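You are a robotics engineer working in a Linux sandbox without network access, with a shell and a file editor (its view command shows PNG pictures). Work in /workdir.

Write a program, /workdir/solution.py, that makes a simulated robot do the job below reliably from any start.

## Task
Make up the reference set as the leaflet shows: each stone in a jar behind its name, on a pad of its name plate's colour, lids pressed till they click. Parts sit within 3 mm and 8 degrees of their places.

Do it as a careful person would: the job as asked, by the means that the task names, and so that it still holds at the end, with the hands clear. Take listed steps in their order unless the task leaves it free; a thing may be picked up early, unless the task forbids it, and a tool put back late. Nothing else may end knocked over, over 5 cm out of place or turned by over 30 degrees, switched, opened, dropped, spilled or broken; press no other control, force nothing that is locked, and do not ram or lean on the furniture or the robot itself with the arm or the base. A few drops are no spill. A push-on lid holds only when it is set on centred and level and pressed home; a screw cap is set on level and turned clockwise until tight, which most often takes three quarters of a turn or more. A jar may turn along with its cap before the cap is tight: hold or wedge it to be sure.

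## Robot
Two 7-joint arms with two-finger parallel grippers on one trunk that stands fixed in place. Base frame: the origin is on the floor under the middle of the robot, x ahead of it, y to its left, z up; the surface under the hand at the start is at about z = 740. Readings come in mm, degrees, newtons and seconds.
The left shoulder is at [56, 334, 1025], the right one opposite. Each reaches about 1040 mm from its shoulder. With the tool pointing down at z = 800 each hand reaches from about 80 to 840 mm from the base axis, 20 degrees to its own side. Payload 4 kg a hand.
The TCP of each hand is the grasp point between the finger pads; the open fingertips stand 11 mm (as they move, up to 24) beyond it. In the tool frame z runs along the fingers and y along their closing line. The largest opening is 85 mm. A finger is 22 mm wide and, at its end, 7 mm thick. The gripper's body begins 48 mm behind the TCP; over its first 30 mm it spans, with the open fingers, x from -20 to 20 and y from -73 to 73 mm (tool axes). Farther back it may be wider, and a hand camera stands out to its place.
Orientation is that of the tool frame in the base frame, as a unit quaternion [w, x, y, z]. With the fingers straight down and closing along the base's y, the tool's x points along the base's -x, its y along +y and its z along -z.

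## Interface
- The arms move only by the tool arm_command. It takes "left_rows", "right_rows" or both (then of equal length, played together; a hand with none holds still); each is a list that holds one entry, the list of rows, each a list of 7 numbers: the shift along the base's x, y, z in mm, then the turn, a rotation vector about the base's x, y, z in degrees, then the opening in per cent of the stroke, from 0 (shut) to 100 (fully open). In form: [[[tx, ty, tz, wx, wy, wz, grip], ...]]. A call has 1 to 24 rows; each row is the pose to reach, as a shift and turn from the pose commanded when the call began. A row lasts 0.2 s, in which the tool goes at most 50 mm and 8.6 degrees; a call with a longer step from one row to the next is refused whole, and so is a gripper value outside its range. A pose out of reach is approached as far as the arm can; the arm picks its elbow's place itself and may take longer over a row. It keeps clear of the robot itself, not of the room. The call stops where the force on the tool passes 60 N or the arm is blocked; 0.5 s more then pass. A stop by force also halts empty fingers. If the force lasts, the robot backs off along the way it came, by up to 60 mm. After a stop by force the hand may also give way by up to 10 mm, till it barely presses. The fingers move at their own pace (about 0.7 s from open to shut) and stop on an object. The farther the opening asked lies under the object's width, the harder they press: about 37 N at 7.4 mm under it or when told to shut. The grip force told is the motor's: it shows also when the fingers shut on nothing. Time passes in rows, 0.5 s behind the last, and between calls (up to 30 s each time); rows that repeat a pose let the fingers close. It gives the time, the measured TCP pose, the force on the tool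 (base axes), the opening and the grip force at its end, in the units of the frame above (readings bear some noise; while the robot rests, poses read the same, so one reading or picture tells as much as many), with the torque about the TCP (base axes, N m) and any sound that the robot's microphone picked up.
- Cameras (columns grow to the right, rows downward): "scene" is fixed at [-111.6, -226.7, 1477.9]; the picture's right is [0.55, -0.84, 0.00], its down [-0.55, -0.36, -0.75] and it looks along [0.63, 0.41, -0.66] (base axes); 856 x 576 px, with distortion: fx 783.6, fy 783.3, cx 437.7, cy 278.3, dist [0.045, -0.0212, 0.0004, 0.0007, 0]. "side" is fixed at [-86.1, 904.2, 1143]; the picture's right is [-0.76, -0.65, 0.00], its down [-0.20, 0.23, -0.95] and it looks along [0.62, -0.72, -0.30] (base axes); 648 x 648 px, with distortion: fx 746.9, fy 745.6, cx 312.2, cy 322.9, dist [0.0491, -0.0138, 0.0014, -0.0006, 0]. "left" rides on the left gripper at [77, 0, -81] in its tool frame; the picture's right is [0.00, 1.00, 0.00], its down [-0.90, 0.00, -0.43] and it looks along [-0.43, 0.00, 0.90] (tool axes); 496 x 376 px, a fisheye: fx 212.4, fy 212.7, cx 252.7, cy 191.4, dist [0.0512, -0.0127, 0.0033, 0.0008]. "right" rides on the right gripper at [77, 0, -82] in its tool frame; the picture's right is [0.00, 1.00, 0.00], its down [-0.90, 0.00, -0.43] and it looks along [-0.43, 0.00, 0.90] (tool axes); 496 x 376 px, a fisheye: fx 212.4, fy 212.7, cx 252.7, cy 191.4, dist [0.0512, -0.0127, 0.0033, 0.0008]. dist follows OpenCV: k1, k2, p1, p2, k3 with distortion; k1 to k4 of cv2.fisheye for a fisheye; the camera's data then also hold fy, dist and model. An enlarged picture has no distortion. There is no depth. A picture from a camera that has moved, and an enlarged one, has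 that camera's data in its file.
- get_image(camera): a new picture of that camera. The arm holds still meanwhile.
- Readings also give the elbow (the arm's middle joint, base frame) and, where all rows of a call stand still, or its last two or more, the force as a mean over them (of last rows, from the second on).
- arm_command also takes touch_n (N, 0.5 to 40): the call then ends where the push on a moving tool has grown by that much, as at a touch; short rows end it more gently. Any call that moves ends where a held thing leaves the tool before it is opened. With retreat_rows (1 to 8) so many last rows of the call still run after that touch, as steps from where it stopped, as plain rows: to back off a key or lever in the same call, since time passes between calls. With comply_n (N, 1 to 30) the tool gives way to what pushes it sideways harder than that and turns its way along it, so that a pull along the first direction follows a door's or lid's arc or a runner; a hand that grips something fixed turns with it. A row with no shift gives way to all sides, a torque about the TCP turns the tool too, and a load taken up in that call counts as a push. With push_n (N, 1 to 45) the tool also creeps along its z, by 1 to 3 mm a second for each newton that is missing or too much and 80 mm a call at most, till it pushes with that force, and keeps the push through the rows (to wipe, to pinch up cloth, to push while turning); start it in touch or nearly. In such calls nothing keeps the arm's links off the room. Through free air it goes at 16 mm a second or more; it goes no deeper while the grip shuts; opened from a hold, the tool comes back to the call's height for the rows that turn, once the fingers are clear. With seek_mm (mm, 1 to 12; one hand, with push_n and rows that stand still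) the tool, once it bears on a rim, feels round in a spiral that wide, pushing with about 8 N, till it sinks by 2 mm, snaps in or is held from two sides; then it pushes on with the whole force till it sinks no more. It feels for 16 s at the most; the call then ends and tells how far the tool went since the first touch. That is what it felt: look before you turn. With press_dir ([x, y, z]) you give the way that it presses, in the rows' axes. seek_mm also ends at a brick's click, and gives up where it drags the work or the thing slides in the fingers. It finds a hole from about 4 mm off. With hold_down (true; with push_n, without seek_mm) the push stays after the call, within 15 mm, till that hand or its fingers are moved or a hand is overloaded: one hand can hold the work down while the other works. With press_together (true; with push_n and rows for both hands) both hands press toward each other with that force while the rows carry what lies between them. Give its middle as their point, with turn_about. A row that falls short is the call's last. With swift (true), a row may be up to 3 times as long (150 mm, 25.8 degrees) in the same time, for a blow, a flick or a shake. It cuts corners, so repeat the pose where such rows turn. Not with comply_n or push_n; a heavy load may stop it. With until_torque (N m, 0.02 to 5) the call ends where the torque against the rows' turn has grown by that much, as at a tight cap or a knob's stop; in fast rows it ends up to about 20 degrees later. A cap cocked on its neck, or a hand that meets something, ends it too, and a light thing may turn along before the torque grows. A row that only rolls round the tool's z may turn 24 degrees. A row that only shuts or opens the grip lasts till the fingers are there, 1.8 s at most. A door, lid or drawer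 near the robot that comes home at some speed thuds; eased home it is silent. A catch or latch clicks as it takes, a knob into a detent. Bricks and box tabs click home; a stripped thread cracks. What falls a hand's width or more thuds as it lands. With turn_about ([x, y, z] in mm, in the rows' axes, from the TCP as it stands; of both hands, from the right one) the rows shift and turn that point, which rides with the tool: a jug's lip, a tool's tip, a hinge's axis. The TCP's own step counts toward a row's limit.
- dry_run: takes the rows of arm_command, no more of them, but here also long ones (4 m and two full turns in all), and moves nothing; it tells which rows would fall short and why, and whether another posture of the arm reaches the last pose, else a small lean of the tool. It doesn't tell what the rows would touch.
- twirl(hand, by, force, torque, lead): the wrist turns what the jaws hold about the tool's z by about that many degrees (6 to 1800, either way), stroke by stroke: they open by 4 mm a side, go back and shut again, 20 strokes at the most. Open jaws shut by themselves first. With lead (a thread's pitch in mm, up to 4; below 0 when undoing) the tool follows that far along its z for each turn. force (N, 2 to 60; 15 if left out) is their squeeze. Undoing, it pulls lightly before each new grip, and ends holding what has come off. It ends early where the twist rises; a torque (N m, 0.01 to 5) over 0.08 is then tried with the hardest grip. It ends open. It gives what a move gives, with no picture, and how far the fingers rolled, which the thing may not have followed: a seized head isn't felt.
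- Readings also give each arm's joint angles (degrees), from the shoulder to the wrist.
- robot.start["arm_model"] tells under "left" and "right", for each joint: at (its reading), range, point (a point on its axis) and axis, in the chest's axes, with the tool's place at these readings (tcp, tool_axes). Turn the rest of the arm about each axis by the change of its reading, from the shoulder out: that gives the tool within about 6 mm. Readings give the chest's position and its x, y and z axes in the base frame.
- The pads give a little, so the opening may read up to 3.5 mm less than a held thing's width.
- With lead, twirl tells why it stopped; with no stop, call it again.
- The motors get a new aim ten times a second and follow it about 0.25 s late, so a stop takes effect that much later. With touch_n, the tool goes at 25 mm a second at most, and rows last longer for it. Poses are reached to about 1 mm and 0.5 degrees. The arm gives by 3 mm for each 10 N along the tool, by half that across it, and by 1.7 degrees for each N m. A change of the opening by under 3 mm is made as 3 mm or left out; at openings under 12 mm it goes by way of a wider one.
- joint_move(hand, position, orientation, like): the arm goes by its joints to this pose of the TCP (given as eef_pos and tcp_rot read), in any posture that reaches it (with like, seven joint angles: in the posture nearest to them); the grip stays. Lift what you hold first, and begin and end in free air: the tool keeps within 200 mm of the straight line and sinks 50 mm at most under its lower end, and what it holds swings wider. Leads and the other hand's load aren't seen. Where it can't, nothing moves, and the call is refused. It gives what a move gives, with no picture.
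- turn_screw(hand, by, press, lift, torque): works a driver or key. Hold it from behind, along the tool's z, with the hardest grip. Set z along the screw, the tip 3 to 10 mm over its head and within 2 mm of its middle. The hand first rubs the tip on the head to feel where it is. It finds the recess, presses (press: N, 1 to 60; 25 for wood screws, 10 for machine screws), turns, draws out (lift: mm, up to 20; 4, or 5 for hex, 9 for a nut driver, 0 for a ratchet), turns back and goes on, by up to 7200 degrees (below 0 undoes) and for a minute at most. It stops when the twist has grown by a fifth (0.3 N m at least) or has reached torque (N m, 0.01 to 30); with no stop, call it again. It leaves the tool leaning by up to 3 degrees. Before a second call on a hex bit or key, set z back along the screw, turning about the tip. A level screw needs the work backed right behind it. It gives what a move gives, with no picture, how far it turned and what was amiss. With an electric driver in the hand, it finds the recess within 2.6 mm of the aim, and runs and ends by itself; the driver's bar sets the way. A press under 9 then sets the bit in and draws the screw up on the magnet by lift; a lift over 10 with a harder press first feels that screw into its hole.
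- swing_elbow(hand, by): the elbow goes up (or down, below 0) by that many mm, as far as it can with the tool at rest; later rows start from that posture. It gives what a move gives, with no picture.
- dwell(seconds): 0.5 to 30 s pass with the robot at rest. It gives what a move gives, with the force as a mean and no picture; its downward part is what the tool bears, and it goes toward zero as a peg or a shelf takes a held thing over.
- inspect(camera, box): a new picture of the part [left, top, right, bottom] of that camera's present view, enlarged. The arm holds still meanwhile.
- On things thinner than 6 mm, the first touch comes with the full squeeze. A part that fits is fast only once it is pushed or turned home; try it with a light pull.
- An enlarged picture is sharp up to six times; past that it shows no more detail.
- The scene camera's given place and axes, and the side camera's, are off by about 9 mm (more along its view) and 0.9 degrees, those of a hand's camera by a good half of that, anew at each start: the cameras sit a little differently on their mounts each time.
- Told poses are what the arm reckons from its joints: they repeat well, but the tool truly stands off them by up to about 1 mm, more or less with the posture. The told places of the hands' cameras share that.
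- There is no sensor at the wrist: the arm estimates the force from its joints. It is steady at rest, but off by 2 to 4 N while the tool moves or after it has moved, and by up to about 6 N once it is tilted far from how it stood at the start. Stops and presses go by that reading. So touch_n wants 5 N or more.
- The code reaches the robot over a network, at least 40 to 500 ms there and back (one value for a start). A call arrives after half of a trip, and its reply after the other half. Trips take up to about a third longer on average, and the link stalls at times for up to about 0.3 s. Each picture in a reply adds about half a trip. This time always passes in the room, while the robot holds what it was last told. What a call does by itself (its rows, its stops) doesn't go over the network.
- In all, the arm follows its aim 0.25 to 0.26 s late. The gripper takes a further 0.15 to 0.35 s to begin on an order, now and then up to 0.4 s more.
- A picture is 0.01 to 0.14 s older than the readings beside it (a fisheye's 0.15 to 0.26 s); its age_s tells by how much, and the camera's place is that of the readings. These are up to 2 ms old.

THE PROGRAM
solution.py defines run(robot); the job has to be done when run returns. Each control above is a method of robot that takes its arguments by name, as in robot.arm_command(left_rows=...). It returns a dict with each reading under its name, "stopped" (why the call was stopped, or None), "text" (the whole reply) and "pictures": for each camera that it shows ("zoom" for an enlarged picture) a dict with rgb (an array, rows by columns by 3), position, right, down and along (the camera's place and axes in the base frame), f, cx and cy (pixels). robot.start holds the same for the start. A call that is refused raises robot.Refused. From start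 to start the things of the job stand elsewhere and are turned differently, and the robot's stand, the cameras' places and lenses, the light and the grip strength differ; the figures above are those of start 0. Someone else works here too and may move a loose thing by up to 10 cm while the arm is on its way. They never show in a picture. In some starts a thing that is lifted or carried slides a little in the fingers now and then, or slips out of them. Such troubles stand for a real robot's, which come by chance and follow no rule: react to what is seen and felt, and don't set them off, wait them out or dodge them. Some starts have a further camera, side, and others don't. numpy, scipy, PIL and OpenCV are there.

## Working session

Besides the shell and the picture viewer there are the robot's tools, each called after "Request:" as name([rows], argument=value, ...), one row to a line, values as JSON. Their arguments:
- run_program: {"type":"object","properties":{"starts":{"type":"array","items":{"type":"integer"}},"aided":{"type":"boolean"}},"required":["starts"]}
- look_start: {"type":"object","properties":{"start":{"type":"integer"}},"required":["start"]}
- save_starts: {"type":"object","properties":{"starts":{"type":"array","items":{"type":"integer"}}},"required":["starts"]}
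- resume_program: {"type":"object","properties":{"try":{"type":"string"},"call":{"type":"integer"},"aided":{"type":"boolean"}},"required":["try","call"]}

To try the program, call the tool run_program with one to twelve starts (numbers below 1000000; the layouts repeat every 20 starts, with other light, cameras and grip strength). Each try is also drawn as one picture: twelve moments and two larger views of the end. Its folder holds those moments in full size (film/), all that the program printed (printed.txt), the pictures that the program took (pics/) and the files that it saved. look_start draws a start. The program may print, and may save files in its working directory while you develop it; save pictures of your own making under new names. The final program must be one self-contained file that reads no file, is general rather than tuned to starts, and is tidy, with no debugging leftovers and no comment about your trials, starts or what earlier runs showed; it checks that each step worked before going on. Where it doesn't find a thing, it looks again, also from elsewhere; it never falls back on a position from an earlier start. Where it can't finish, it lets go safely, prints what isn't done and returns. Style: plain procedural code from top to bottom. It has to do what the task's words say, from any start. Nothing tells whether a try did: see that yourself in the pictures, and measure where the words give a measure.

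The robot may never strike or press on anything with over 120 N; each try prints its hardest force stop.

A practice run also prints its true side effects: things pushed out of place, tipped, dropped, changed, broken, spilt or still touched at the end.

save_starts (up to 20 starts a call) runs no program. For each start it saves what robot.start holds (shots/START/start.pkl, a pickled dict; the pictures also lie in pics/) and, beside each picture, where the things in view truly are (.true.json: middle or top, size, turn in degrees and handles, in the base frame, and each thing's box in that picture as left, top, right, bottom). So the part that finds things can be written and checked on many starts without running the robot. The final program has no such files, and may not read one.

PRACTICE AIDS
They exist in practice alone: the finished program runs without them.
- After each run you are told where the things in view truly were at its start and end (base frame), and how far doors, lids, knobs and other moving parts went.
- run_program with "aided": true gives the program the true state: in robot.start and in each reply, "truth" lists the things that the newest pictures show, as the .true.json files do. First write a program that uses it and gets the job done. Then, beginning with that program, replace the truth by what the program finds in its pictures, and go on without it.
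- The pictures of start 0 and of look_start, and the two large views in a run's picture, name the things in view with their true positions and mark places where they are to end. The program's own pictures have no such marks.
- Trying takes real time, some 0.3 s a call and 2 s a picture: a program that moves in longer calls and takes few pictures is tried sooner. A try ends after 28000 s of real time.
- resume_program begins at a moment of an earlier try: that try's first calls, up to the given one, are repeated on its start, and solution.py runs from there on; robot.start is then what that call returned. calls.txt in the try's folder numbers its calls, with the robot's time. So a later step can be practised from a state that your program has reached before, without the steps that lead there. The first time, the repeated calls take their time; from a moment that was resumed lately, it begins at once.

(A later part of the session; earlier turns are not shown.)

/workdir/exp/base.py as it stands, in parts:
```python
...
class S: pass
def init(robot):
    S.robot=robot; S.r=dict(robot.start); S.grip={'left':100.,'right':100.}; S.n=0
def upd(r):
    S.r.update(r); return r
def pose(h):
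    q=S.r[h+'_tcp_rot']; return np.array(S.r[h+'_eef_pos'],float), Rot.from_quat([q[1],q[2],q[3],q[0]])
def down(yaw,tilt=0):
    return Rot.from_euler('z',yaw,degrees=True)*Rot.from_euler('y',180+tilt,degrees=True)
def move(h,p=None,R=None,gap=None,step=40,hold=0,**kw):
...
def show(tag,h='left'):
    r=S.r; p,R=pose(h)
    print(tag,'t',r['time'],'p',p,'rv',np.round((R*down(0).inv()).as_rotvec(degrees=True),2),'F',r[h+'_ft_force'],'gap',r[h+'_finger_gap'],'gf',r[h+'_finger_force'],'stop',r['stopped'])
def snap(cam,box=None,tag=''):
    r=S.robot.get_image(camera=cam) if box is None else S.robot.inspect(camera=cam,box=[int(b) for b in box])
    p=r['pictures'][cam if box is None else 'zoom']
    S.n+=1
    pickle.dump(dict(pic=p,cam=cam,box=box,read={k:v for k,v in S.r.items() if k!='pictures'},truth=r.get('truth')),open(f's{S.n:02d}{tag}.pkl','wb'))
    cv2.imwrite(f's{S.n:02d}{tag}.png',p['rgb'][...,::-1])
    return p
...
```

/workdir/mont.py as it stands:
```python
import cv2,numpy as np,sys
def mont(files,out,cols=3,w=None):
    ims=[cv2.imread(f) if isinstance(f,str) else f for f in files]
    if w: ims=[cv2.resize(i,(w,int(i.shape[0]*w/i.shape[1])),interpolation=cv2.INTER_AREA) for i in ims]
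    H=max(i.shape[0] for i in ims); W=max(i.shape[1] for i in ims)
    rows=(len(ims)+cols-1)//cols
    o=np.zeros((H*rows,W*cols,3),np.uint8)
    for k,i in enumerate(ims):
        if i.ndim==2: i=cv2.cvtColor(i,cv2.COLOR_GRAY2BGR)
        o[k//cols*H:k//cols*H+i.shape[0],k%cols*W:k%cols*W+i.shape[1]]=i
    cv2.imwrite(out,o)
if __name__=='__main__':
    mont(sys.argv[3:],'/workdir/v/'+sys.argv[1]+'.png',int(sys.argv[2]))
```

View /workdir/v/a.png

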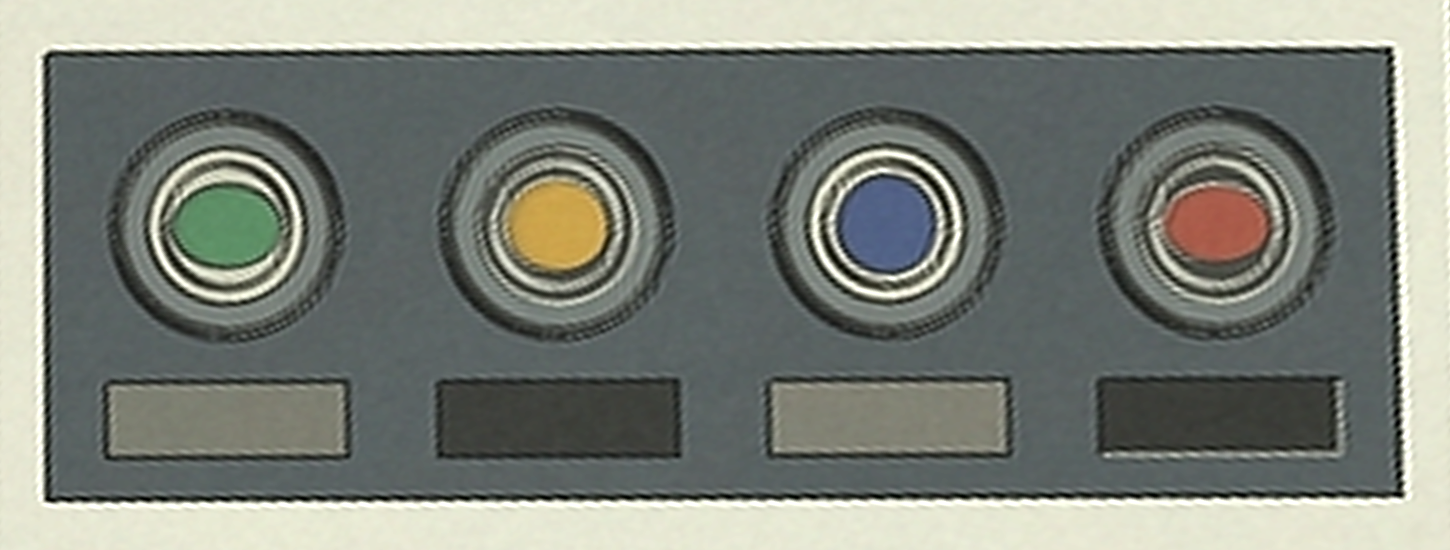

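View /workdir/runs/003_start0/film.png

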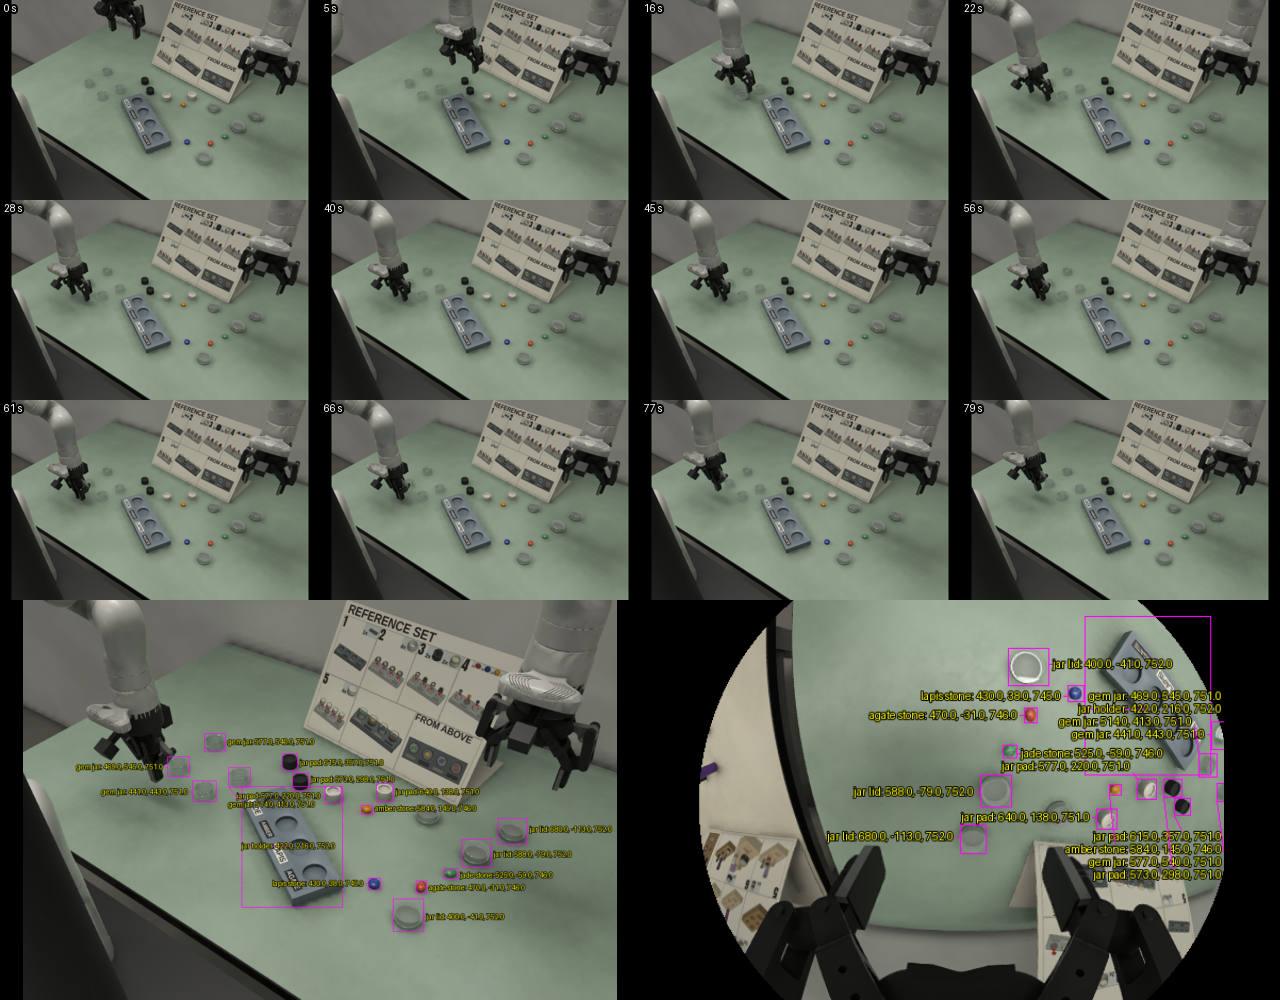

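```bash
cd /workdir; cat >> exp/base.py <<'E'
def fish(h,P):
    c=S.robot.start['pictures'][h]; p0=np.array(S.robot.start[h+'_eef_pos']); q=S.robot.start[h+'_tcp_rot']; R0=Rot.from_quat([q[1],q[2],q[3],q[0]])
    p,R=pose(h)
    Q=R0.apply(R.inv().apply(np.asarray(P,float)-p))+p0-c['position']
    X=Q@np.array([c['right'],c['down'],c['along']]).T
    r=np.hypot(X[:,0],X[:,1])+1e-9; th=np.arctan2(r,X[:,2]); k=c['dist']
    td=th*(1+k[0]*th**2+k[1]*th**4+k[2]*th**6+k[3]*th**8)
    return np.c_[c['cx']+c['f']*td*X[:,0]/r,c['cy']+c['fy']*td*X[:,1]/r]
def zoom(h,c,r,tag='',dz=12):
    a=np.linspace(0,2*np.pi,16); 
    P=np.vstack([np.c_[c[0]+r*np.cos(a),c[1]+r*np.sin(a),0*a+c[2]+z] for z in (-dz,dz)])
    u=fish(h,P); lo=np.clip(u.min(0),0,[480,360]); hi=np.clip(u.max(0),16,[496,376])
    return snap(h,[lo[0],lo[1],hi[0],hi[1]],tag)
def over(h,c,z,yaw=0,off=77,**kw):
    a=np.radians(yaw); return move(h,[c[0]+off*np.cos(a),c[1]+off*np.sin(a),z],down(yaw),**kw)
E
cat > exp/e2.py <<'E'
def run(robot):
    init(robot)
    T=robot.start['truth']; g=lambda n:[np.array(t['centre']) for t in T if n in t['name']]
    H=g('holder')[0]
    for yaw,z,off in [(0,900,30),(60,900,30),(120,900,30),(180,900,30),(90,860,77),(0,860,77),(0,960,0),(0,840,-20)]:
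        over('left',H,z,yaw,off); show('cal'); zoom('left',H,150,'_H')
    t=[t for t in T if 'holder' in t['name']][0]; a=np.radians(t['yaw']); ex=np.array([np.cos(a),np.sin(a),0]); ey=np.array([-ex[1],ex[0],0])
    for k in (-99,-33,33,99):
        c=H+k*ex+10*ey
        over('left',c,830,0,77); zoom('left',c+[0,0,10]-10*ey,50,'_pk')
    over('left',c,830,0,-20); zoom('left',c+[0,0,10]-10*ey,50,'_pk')
    for n,r in (('gem',30),('pad',24),('lid',30),('amber',18),('agate',18),('jade',18),('lapis',18)):
        c=min(g(n),key=lambda c:np.hypot(c[0]-400,c[1]-300))
        move('left',pose('left')[0]*[1,1,0]+[0,0,840])
        over('left',c,840,0,77);over('left',c,805,0,77); zoom('left',c,r,'_'+n)
        over('left',c,805,0,0); zoom('left',c,r,'_'+n)
        if n in('gem','pad','lid'):
            over('left',c,805,0,-80); zoom('left',c,r,'_'+n)
    tgt=np.array([450,300,850.])
    for k in range(3):
        move('left',tgt+[0,30*k,0],down(0)); show('go')
        for i in range(4): move('left',tgt+[0,30*k,0],down(0)); show('  fix')
        for i in range(3):
            upd(robot.arm_command(left_rows=[[[0,0,0,0,0,0,100]]])); show('  null')
        for i in range(5):
            upd(robot.arm_command(left_rows=[[[0,0,-1,0,0,0,100]]])); show('  z-1')
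E
cat exp/base.py exp/e2.py > solution.py
```

```text
(no output)
```

Request:
run_program(starts=[0], aided=true)

```text
start 0: the program ran to its end; ended at 147 s after 113 calls; force stops 0; side effects: none; picture: runs/004_start0/film.png
truly, at the start (base frame, mm): jar holder middle [422.0, 216.0, 752.0], turned -122.0 degrees; gem jar middle [441.0, 443.0, 751.0], turned -95.0 degrees; jar pad middle [577.0, 220.0, 751.0], turned 5.0 degrees; jade stone middle [525.0, -59.0, 746.0], turned -58.0 degrees; gem jar middle [469.0, 545.0, 751.0], turned -93.0 degrees; jar pad middle [615.0, 357.0, 751.0], turned -90.0 degrees; amber stone middle [584.0, 145.0, 746.0], turned 90.0 degrees; gem jar middle [514.0, 413.0, 751.0], turned -88.0 degrees; jar pad middle [640.0, 138.0, 751.0], turned -22.0 degrees; lapis stone middle [430.0, 38.0, 745.0], turned -47.0 degrees; gem jar middle [577.0, 540.0, 751.0], turned -103.0 degrees; jar pad middle [573.0, 298.0, 751.0], turned -121.0 degrees; agate stone middle [470.0, -31.0, 746.0], turned 6.0 degrees; jar lid middle [400.0, -41.0, 752.0], turned -128.0 degrees; jar lid middle [680.0, -113.0, 752.0], turned -65.0 degrees; jar lid middle [588.0, -79.0, 752.0], turned -84.0 degrees
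truly, at the end (base frame, mm): jar holder middle [365.0, 252.0, 752.0], turned -127.0 degrees; gem jar middle [441.0, 443.0, 751.0], turned -95.0 degrees; jar pad middle [577.0, 220.0, 751.0], turned 5.0 degrees; jade stone middle [525.0, -59.0, 746.0], turned -58.0 degrees; gem jar middle [469.0, 545.0, 751.0], turned -93.0 degrees; jar pad middle [615.0, 357.0, 751.0], turned -90.0 degrees; amber stone middle [584.0, 145.0, 746.0], turned 90.0 degrees; gem jar middle [514.0, 413.0, 751.0], turned -88.0 degrees; jar pad middle [640.0, 138.0, 751.0], turned -22.0 degrees; lapis stone middle [430.0, 38.0, 745.0], turned -47.0 degrees; gem jar middle [577.0, 540.0, 751.0], turned -103.0 degrees; jar pad middle [573.0, 298.0, 751.0], turned -121.0 degrees; agate stone middle [470.0, -31.0, 746.0], turned 6.0 degrees; jar lid middle [400.0, -41.0, 752.0], turned -128.0 degrees; jar lid middle [680.0, -113.0, 752.0], turned -65.0 degrees; jar lid middle [588.0, -79.0, 752.0], turned -84.0 degrees
 None
  fix t 119.6 p [449.5 330.3 849.7] rv [ 0.   -0.23  0.  ] F [0.2, 0.8, -0.4] gap 85.2 gf 0.1 stop None
  fix t 120.9 p [450.8 330.  850.6] rv [0.46 0.   0.  ] F [-0.2, 1.2, 0.2] gap 85.2 gf 0.0 stop None
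  fix t 122.0 p [449.5 330.1 849.7] rv [-0.23  0.11 -0.  ] F [0.8, 2.4, 0.9] gap 85.2 gf 0.0 stop None
  null t 123.1 p [449.5 330.1 849.7] rv [-0.23  0.11 -0.  ] F [0.7, 2.4, 1.0] gap 85.2 gf 0.1 stop None
  null t 124.3 p [449.5 330.1 849.7] rv [-0.23  0.11 -0.  ] F [0.7, 2.5, 0.9] gap 85.2 gf 0.1 stop None
  null t 125.4 p [449.5 330.1 849.7] rv [-0.23  0.11 -0.  ] F [0.7, 2.3, 0.8] gap 85.2 gf 0.1 stop None
  z-1 t 126.7 p [449.2 330.4 848.6] rv [-0.34  0.11 -0.  ] F [0.7, 1.2, 0.4] gap 85.2 gf 0.2 stop None
  z-1 t 127.9 p [449.3 330.3 847.7] rv [-0.23  0.11 -0.  ] F [0.8, 0.7, 0.5] gap 85.2 gf 0.1 stop None
  z-1 t 129.0 p [449.4 330.2 846.7] rv [-0.23  0.11 -0.  ] F [0.9, 0.4, 0.7] gap 85.2 gf 0.1 stop None
  z-1 t 130.1 p [449.5 330.3 845.4] rv [-0.23  0.11 -0.  ] F [-0.5, 1.6, 0.3] gap 85.2 gf 0.1 stop None
  z-1 t 131.3 p [449.3 330.1 844.5] rv [-0.23  0.11 -0.  ] F [-0.7, 1.0, 0.9] gap 85.2 gf 0.1 stop None
go t 132.5 p [450.6 360.3 850.2] rv [-0.34  0.11 -0.  ] F [-0.8, 1.1, -1.0] gap 85.2 gf 0.2 stop None
  fix t 133.6 p [450.  359.2 850.1] rv [ 0.46 -0.11  0.  ] F [-0.7, 1.0, -0.1] gap 85.2 gf 0.1 stop None
  fix t 134.8 p [449.4 360.3 850.2] rv [-0.23  0.   -0.  ] F [-0.9, 1.1, 0.9] gap 85.2 gf 0.1 stop None
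  fix t 136.0 p [450.8 360.2 849.8] rv [-0.23  0.11 -0.  ] F [-1.8, 1.1, 1.0] gap 85.2 gf 0.0 stop None
  fix t 137.2 p [449.7 359.5 849.9] rv [ 0.11 -0.34  0.  ] F [-0.4, 1.7, -0.1] gap 85.2 gf 0.0 stop None
  null t 138.3 p [449.3 360.3 849.8] rv [ 0.46 -0.11  0.11] F [-0.5, 0.6, -0.7] gap 85.2 gf 0.1 stop None
  null t 139.5 p [449.3 360.2 849.7] rv [ 0.46 -0.11  0.  ] F [-0.7, 0.6, -0.6] gap 85.2 gf 0.0 stop None
  null t 140.6 p [449.3 360.2 849.7] rv [ 0.46 -0.11  0.  ] F [-0.4, 0.6, -0.3] gap 85.2 gf 0.1 stop None
  z-1 t 141.9 p [449.2 360.3 848.8] rv [ 0.46 -0.11  0.  ] F [0.1, -0.2, -0.6] gap 85.2 gf 0.1 stop None
  z-1 t 143.0 p [449.4 360.2 847.9] rv [ 0.46 -0.11  0.  ] F [0.4, 0.5, -0.2] gap 85.2 gf 0.1 stop None
  z-1 t 144.2 p [449.2 360.1 846.8] rv [ 0.46 -0.11  0.  ] F [0.8, 1.3, -0.9] gap 85.2 gf 0.1 stop None
  z-1 t 145.4 p [449.3 360.2 845.9] rv [ 0.46 -0.11  0.  ] F [0.3, 1.9, 0.2] gap 85.2 gf 0.0 stop None
  z-1 t 146.5 p [449.2 360.3 844.7] rv [ 0.46 -0.11  0.  ] F [0.6, 1.7, 0.3] gap 85.2 gf 0.0 stop None
```

```bash
cd /workdir/runs/004_start0; cut -c1-100 printed.txt; python3 /workdir/mont.py a 4 s1[3-9]*.png s2[0-1]*.png s22*.png s23*.png s25*.png; ls
```

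```text
cal t 2.0 p [451.5 215.5 899.3] rv [ 0.   -0.11  0.  ] F [-0.8, 1.3, 1.2] gap 85.2 gf 0.0 stop None
cal t 5.3 p [437.7 242.5 900.2] rv [-0.36  0.   60.  ] F [-1.3, 1.3, 0.5] gap 85.2 gf 0.1 stop None
cal t 8.6 p [406.5 242.2 900.8] rv [ -0.14   0.14 120.1 ] F [-0.1, 0.4, 0.6] gap 85.2 gf 0.1 stop No
cal t 11.8 p [392.7 215.8 899.7] rv [   0.     -0.36 -179.89] F [-0.1, 1.9, 0.2] gap 85.2 gf 0.0 sto
cal t 15.7 p [422.1 292.8 859.6] rv [ 0.13  0.13 89.51] F [0.1, 0.3, 0.9] gap 85.2 gf 0.2 stop None
cal t 19.5 p [499.  215.5 860.2] rv [-0.11 -0.11 -0.  ] F [-0.3, 1.7, 1.0] gap 85.2 gf 0.0 stop None
cal t 21.8 p [421.3 216.2 960.1] rv [-0.11 -0.34  0.23] F [0.4, 0.7, -0.8] gap 85.2 gf 0.0 stop None
cal t 24.2 p [402.4 215.8 839.9] rv [ 0.11  0.34 -0.23] F [-0.1, 1.3, 1.2] gap 85.2 gf 0.1 stop None
go t 101.4 p [450.4 298.6 849.7] rv [-0.11  0.23 -0.  ] F [0.2, 1.3, -0.1] gap 85.2 gf 0.2 stop None
  fix t 102.6 p [449.8 299.4 851. ] rv [-0.11  0.23  0.11] F [1.0, 0.4, 0.6] gap 85.2 gf 0.0 stop No
  fix t 103.7 p [449.7 300.9 849.8] rv [ 0.23 -0.23 -0.34] F [-0.5, 0.3, 0.8] gap 85.2 gf 0.0 stop N
  fix t 105.6 p [449.7 300.7 849.8] rv [ 0.23 -0.34  0.11] F [-0.2, 1.3, 1.0] gap 85.2 gf 0.1 stop N
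  fix t 106.7 p [450.7 299.6 850. ] rv [-0.11  0.23 -0.  ] F [-1.4, 1.5, 0.1] gap 85.2 gf 0.1 stop N
  null t 107.8 p [450.7 299.7 850. ] rv [-0.11  0.23 -0.  ] F [-1.5, 1.5, 0.2] gap 85.2 gf 0.0 stop 
  null t 109.0 p [450.7 299.7 850. ] rv [-0.11  0.23 -0.  ] F [-1.6, 1.6, 0.3] gap 85.2 gf 0.0 stop 
  null t 110.1 p [450.7 299.7 850. ] rv [-0.11  0.23 -0.  ] F [-1.4, 1.3, 0.1] gap 85.2 gf 0.0 stop 
  z-1 t 111.2 p [450.7 299.9 848.9] rv [-0.11  0.23 -0.  ] F [-1.6, 1.7, 0.3] gap 85.2 gf 0.2 stop N
  z-1 t 112.4 p [450.7 299.6 847.9] rv [0.   0.23 0.  ] F [-0.5, 1.2, 0.3] gap 85.2 gf 0.1 stop None
  z-1 t 113.6 p [450.6 299.8 846.9] rv [0.   0.23 0.  ] F [-1.2, 0.6, 0.6] gap 85.2 gf 0.0 stop None
  z-1 t 114.9 p [450.7 299.7 845.9] rv [-0.11  0.23 -0.  ] F [-0.7, 0.7, 0.3] gap 85.2 gf 0.0 stop N
  z-1 t 116.1 p [450.6 299.7 845.1] rv [0.   0.23 0.  ] F [-1.7, 0.9, 1.2] gap 85.2 gf 0.1 stop None
go t 117.3 p [449.6 330.2 849.5] rv [-0.23  0.11 -0.  ] F [-0.5, 0.7, 0.6] gap 85.2 gf 0.1 stop None
  fix t 118.5 p [450.3 329.5 850.6] rv [-0.23  0.11 -0.  ] F [-0.7, 2.0, 0.3] gap 85.2 gf 0.0 stop N
  fix t 119.6 p [449.5 330.3 849.7] rv [ 0.   -0.23  0.  ] F [0.2, 0.8, -0.4] gap 85.2 gf 0.1 stop N
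  fix t 120.9 p [450.8 330.  850.6] rv [0.46 0.   0.  ] F [-0.2, 1.2, 0.2] gap 85.2 gf 0.0 stop None
  fix t 122.0 p [449.5 330.1 849.7] rv [-0.23  0.11 -0.  ] F [0.8, 2.4, 0.9] gap 85.2 gf 0.0 stop No
  null t 123.1 p [449.5 330.1 849.7] rv [-0.23  0.11 -0.  ] F [0.7, 2.4, 1.0] gap 85.2 gf 0.1 stop N
  null t 124.3 p [449.5 330.1 849.7] rv [-0.23  0.11 -0.  ] F [0.7, 2.5, 0.9] gap 85.2 gf 0.1 stop N
  null t 125.4 p [449.5 330.1 849.7] rv [-0.23  0.11 -0.  ] F [0.7, 2.3, 0.8] gap 85.2 gf 0.1 stop N
  z-1 t 126.7 p [449.2 330.4 848.6] rv [-0.34  0.11 -0.  ] F [0.7, 1.2, 0.4] gap 85.2 gf 0.2 stop No
  z-1 t 127.9 p [449.3 330.3 847.7] rv [-0.23  0.11 -0.  ] F [0.8, 0.7, 0.5] gap 85.2 gf 0.1 stop No
  z-1 t 129.0 p [449.4 330.2 846.7] rv [-0.23  0.11 -0.  ] F [0.9, 0.4, 0.7] gap 85.2 gf 0.1 stop No
  z-1 t 130.1 p [449.5 330.3 845.4] rv [-0.23  0.11 -0.  ] F [-0.5, 1.6, 0.3] gap 85.2 gf 0.1 stop N
  z-1 t 131.3 p [449.3 330.1 844.5] rv [-0.23  0.11 -0.  ] F [-0.7, 1.0, 0.9] gap 85.2 gf 0.1 stop N
go t 132.5 p [450.6 360.3 850.2] rv [-0.34  0.11 -0.  ] F [-0.8, 1.1, -1.0] gap 85.2 gf 0.2 stop Non
  fix t 133.6 p [450.  359.2 850.1] rv [ 0.46 -0.11  0.  ] F [-0.7, 1.0, -0.1] gap 85.2 gf 0.1 stop 
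  fix t 134.8 p [449.4 360.3 850.2] rv [-0.23  0.   -0.  ] F [-0.9, 1.1, 0.9] gap 85.2 gf 0.1 stop N
  fix t 136.0 p [450.8 360.2 849.8] rv [-0.23  0.11 -0.  ] F [-1.8, 1.1, 1.0] gap 85.2 gf 0.0 stop N
  fix t 137.2 p [449.7 359.5 849.9] rv [ 0.11 -0.34  0.  ] F [-0.4, 1.7, -0.1] gap 85.2 gf 0.0 stop 
  null t 138.3 p [449.3 360.3 849.8] rv [ 0.46 -0.11  0.11] F [-0.5, 0.6, -0.7] gap 85.2 gf 0.1 stop
  null t 139.5 p [449.3 360.2 849.7] rv [ 0.46 -0.11  0.  ] F [-0.7, 0.6, -0.6] gap 85.2 gf 0.0 stop
  null t 140.6 p [449.3 360.2 849.7] rv [ 0.46 -0.11  0.  ] F [-0.4, 0.6, -0.3] gap 85.2 gf 0.1 stop
  z-1 t 141.9 p [449.2 360.3 848.8] rv [ 0.46 -0.11  0.  ] F [0.1, -0.2, -0.6] gap 85.2 gf 0.1 stop 
  z-1 t 143.0 p [449.4 360.2 847.9] rv [ 0.46 -0.11  0.  ] F [0.4, 0.5, -0.2] gap 85.2 gf 0.1 stop N
  z-1 t 144.2 p [449.2 360.1 846.8] rv [ 0.46 -0.11  0.  ] F [0.8, 1.3, -0.9] gap 85.2 gf 0.1 stop N
  z-1 t 145.4 p [449.3 360.2 845.9] rv [ 0.46 -0.11  0.  ] F [0.3, 1.9, 0.2] gap 85.2 gf 0.0 stop No
  z-1 t 146.5 p [449.2 360.3 844.7] rv [ 0.46 -0.11  0.  ] F [0.6, 1.7, 0.3] gap 85.2 gf 0.0 stop No
calls.txt
film
film.png
pics
printed.txt
s01_H.pkl
s01_H.png
s02_H.pkl
s02_H.png
s03_H.pkl
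s03_H.png
s04_H.pkl
s04_H.png
s05_H.pkl
s05_H.png
s06_H.pkl
s06_H.png
s07_H.pkl
s07_H.png
s08_H.pkl
s08_H.png
s09_pk.pkl
s09_pk.png
s10_pk.pkl
s10_pk.png
s11_pk.pkl
s11_pk.png
s12_pk.pkl
s12_pk.png
s13_pk.pkl
s13_pk.png
s14_gem.pkl
s14_gem.png
s15_gem.pkl
s15_gem.png
s16_gem.pkl
s16_gem.png
s17_pad.pkl
s17_pad.png
s18_pad.pkl
s18_pad.png
s19_pad.pkl
s19_pad.png
s20_lid.pkl
s20_lid.png
s21_lid.pkl
s21_lid.png
s22_lid.pkl
s22_lid.png
s23_amber.pkl
s23_amber.png
s24_amber.pkl
s24_amber.png
s25_agate.pkl
s25_agate.png
s26_agate.pkl
s26_agate.png
s27_jade.pkl
s27_jade.png
s28_jade.pkl
s28_jade.png
s29_lapis.pkl
s29_lapis.png
s30_lapis.pkl
s30_lapis.png
solution.py
```

View /workdir/v/a.png

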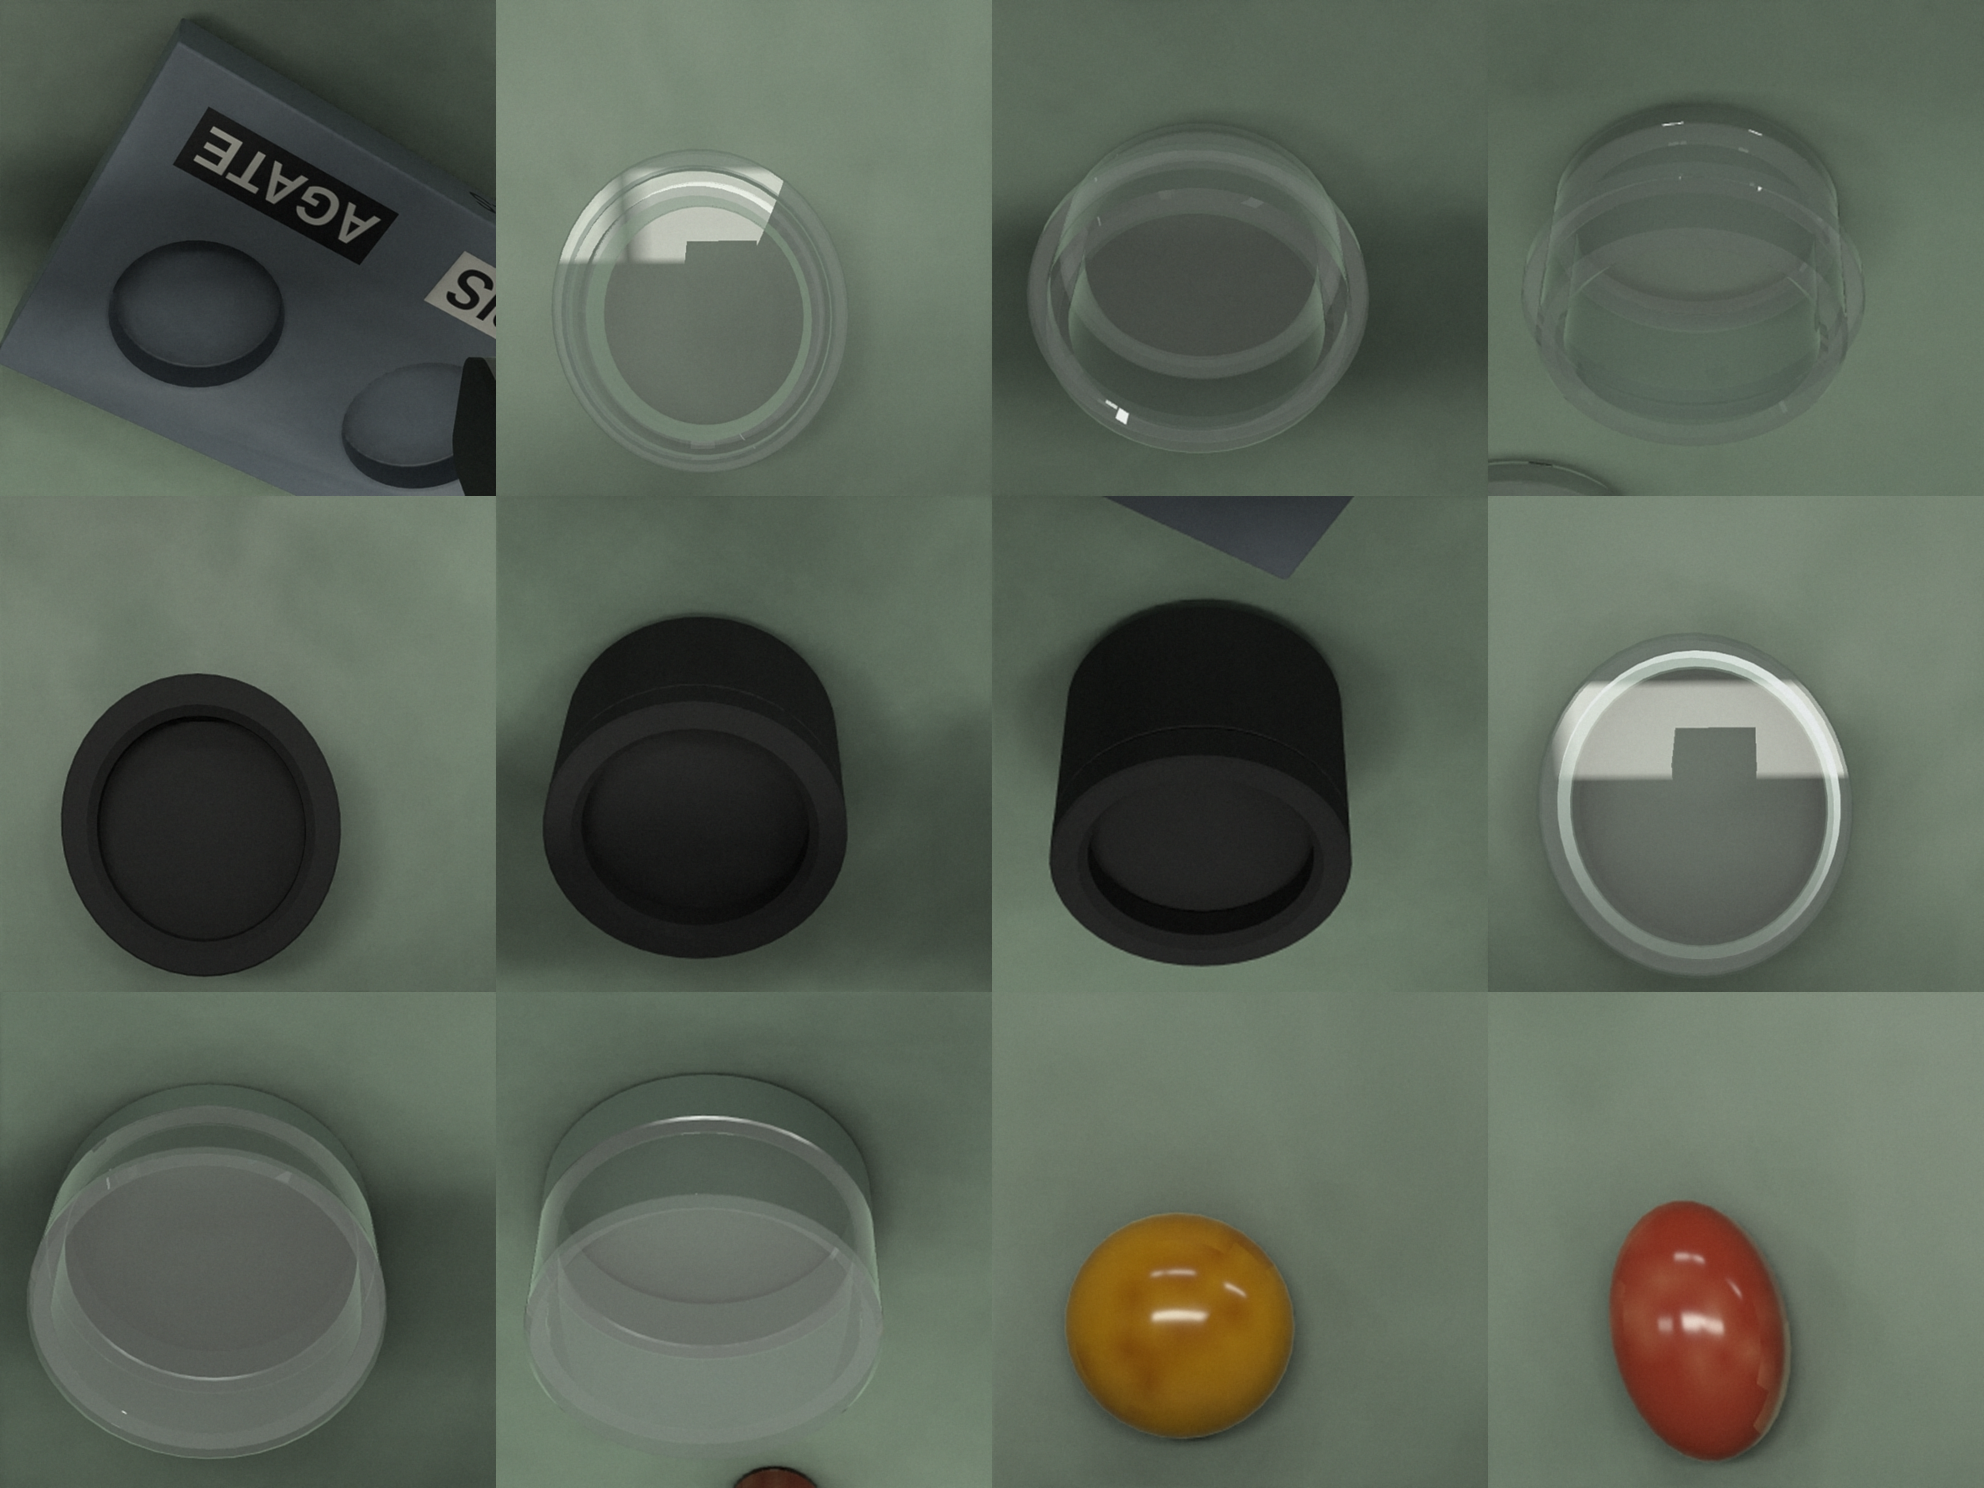

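```bash
cd /workdir/runs/004_start0; python3 -c "
import pickle,glob
for f in sorted(glob.glob('s*.pkl')):
    d=pickle.load(open(f,'rb'))
    print(f,d['read']['time'],d['read']['left_eef_pos'],[(t['centre'],t['yaw']) for t in d['truth'] if 'holder' in t['name']],len(d['truth']))
"; python3 /workdir/mont.py a 4 s0[1-9]*.png s1[0-2]*.png
```

```text
s01_H.pkl 2.0 [451.5, 215.5, 899.3] [([422.0, 216.0, 752.0], -122.0)] 16
s02_H.pkl 5.3 [437.7, 242.5, 900.2] [([422.0, 216.0, 752.0], -122.0)] 16
s03_H.pkl 8.6 [406.5, 242.2, 900.8] [([422.0, 216.0, 752.0], -122.0)] 16
s04_H.pkl 11.8 [392.7, 215.8, 899.7] [([422.0, 216.0, 752.0], -122.0)] 16
s05_H.pkl 15.7 [422.1, 292.8, 859.6] [([422.0, 216.0, 752.0], -122.0)] 16
s06_H.pkl 19.5 [499.0, 215.5, 860.2] [([422.0, 216.0, 752.0], -122.0)] 16
s07_H.pkl 21.8 [421.3, 216.2, 960.1] [([422.0, 216.0, 752.0], -122.0)] 16
s08_H.pkl 24.2 [402.4, 215.8, 839.9] [([422.0, 216.0, 752.0], -122.0)] 16
s09_pk.pkl 26.9 [560.2, 295.8, 829.4] [([422.0, 216.0, 752.0], -122.0)] 16
s10_pk.pkl 29.0 [524.4, 238.3, 830.8] [([422.0, 216.0, 752.0], -122.0)] 16
s11_pk.pkl 31.1 [490.0, 182.7, 829.8] [([422.0, 216.0, 752.0], -122.0)] 16
s12_pk.pkl 33.2 [455.1, 126.7, 830.5] [([422.0, 216.0, 752.0], -122.0)] 16
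s13_pk.pkl 35.4 [358.0, 126.7, 829.4] [([422.0, 216.0, 752.0], -122.0)] 16
s14_gem.pkl 41.1 [518.5, 441.8, 805.7] [([422.0, 216.0, 752.0], -122.0)] 16
s15_gem.pkl 43.2 [441.1, 443.3, 805.8] [([422.0, 216.0, 752.0], -122.0)] 16
s16_gem.pkl 45.4 [360.7, 443.2, 804.3] [([422.0, 216.0, 752.0], -122.0)] 16
s17_pad.pkl 51.0 [649.8, 298.1, 806.0] [([422.0, 216.0, 752.0], -122.0)] 16
s18_pad.pkl 53.3 [572.1, 297.9, 804.2] [([422.0, 216.0, 752.0], -122.0)] 16
s19_pad.pkl 56.0 [495.1, 297.5, 805.7] [([422.0, 216.0, 752.0], -122.0)] 16
s20_lid.pkl 64.2 [476.9, -41.7, 813.5] [([422.0, 216.0, 752.0], -122.0)] 16
s21_lid.pkl 66.2 [399.8, -39.9, 805.7] [([422.0, 216.0, 752.0], -122.0)] 16
s22_lid.pkl 68.3 [320.5, -41.1, 804.6] [([422.0, 216.0, 752.0], -122.0)] 16
s23_amber.pkl 75.1 [660.8, 144.4, 804.5] [([422.0, 216.0, 752.0], -122.0)] 16
s24_amber.pkl 77.1 [584.7, 145.6, 805.0] [([422.0, 216.0, 752.0], -122.0)] 16
s25_agate.pkl 82.9 [550.3, -13.7, 838.8] [([422.0, 216.0, 752.0], -122.0)] 16
s26_agate.pkl 84.9 [549.3, -14.3, 838.8] [([422.0, 216.0, 752.0], -122.0)] 16
s27_jade.pkl 88.9 [548.9, -13.5, 839.7] [([422.0, 216.0, 752.0], -122.0)] 16
s28_jade.pkl 90.7 [548.9, -13.5, 839.7] [([422.0, 216.0, 752.0], -122.0)] 16
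s29_lapis.pkl 95.2 [507.7, 38.2, 804.5] [([365.0, 252.0, 752.0], -127.0)] 16
s30_lapis.pkl 97.5 [429.7, 38.4, 805.2] [([365.0, 252.0, 752.0], -127.0)] 16
```

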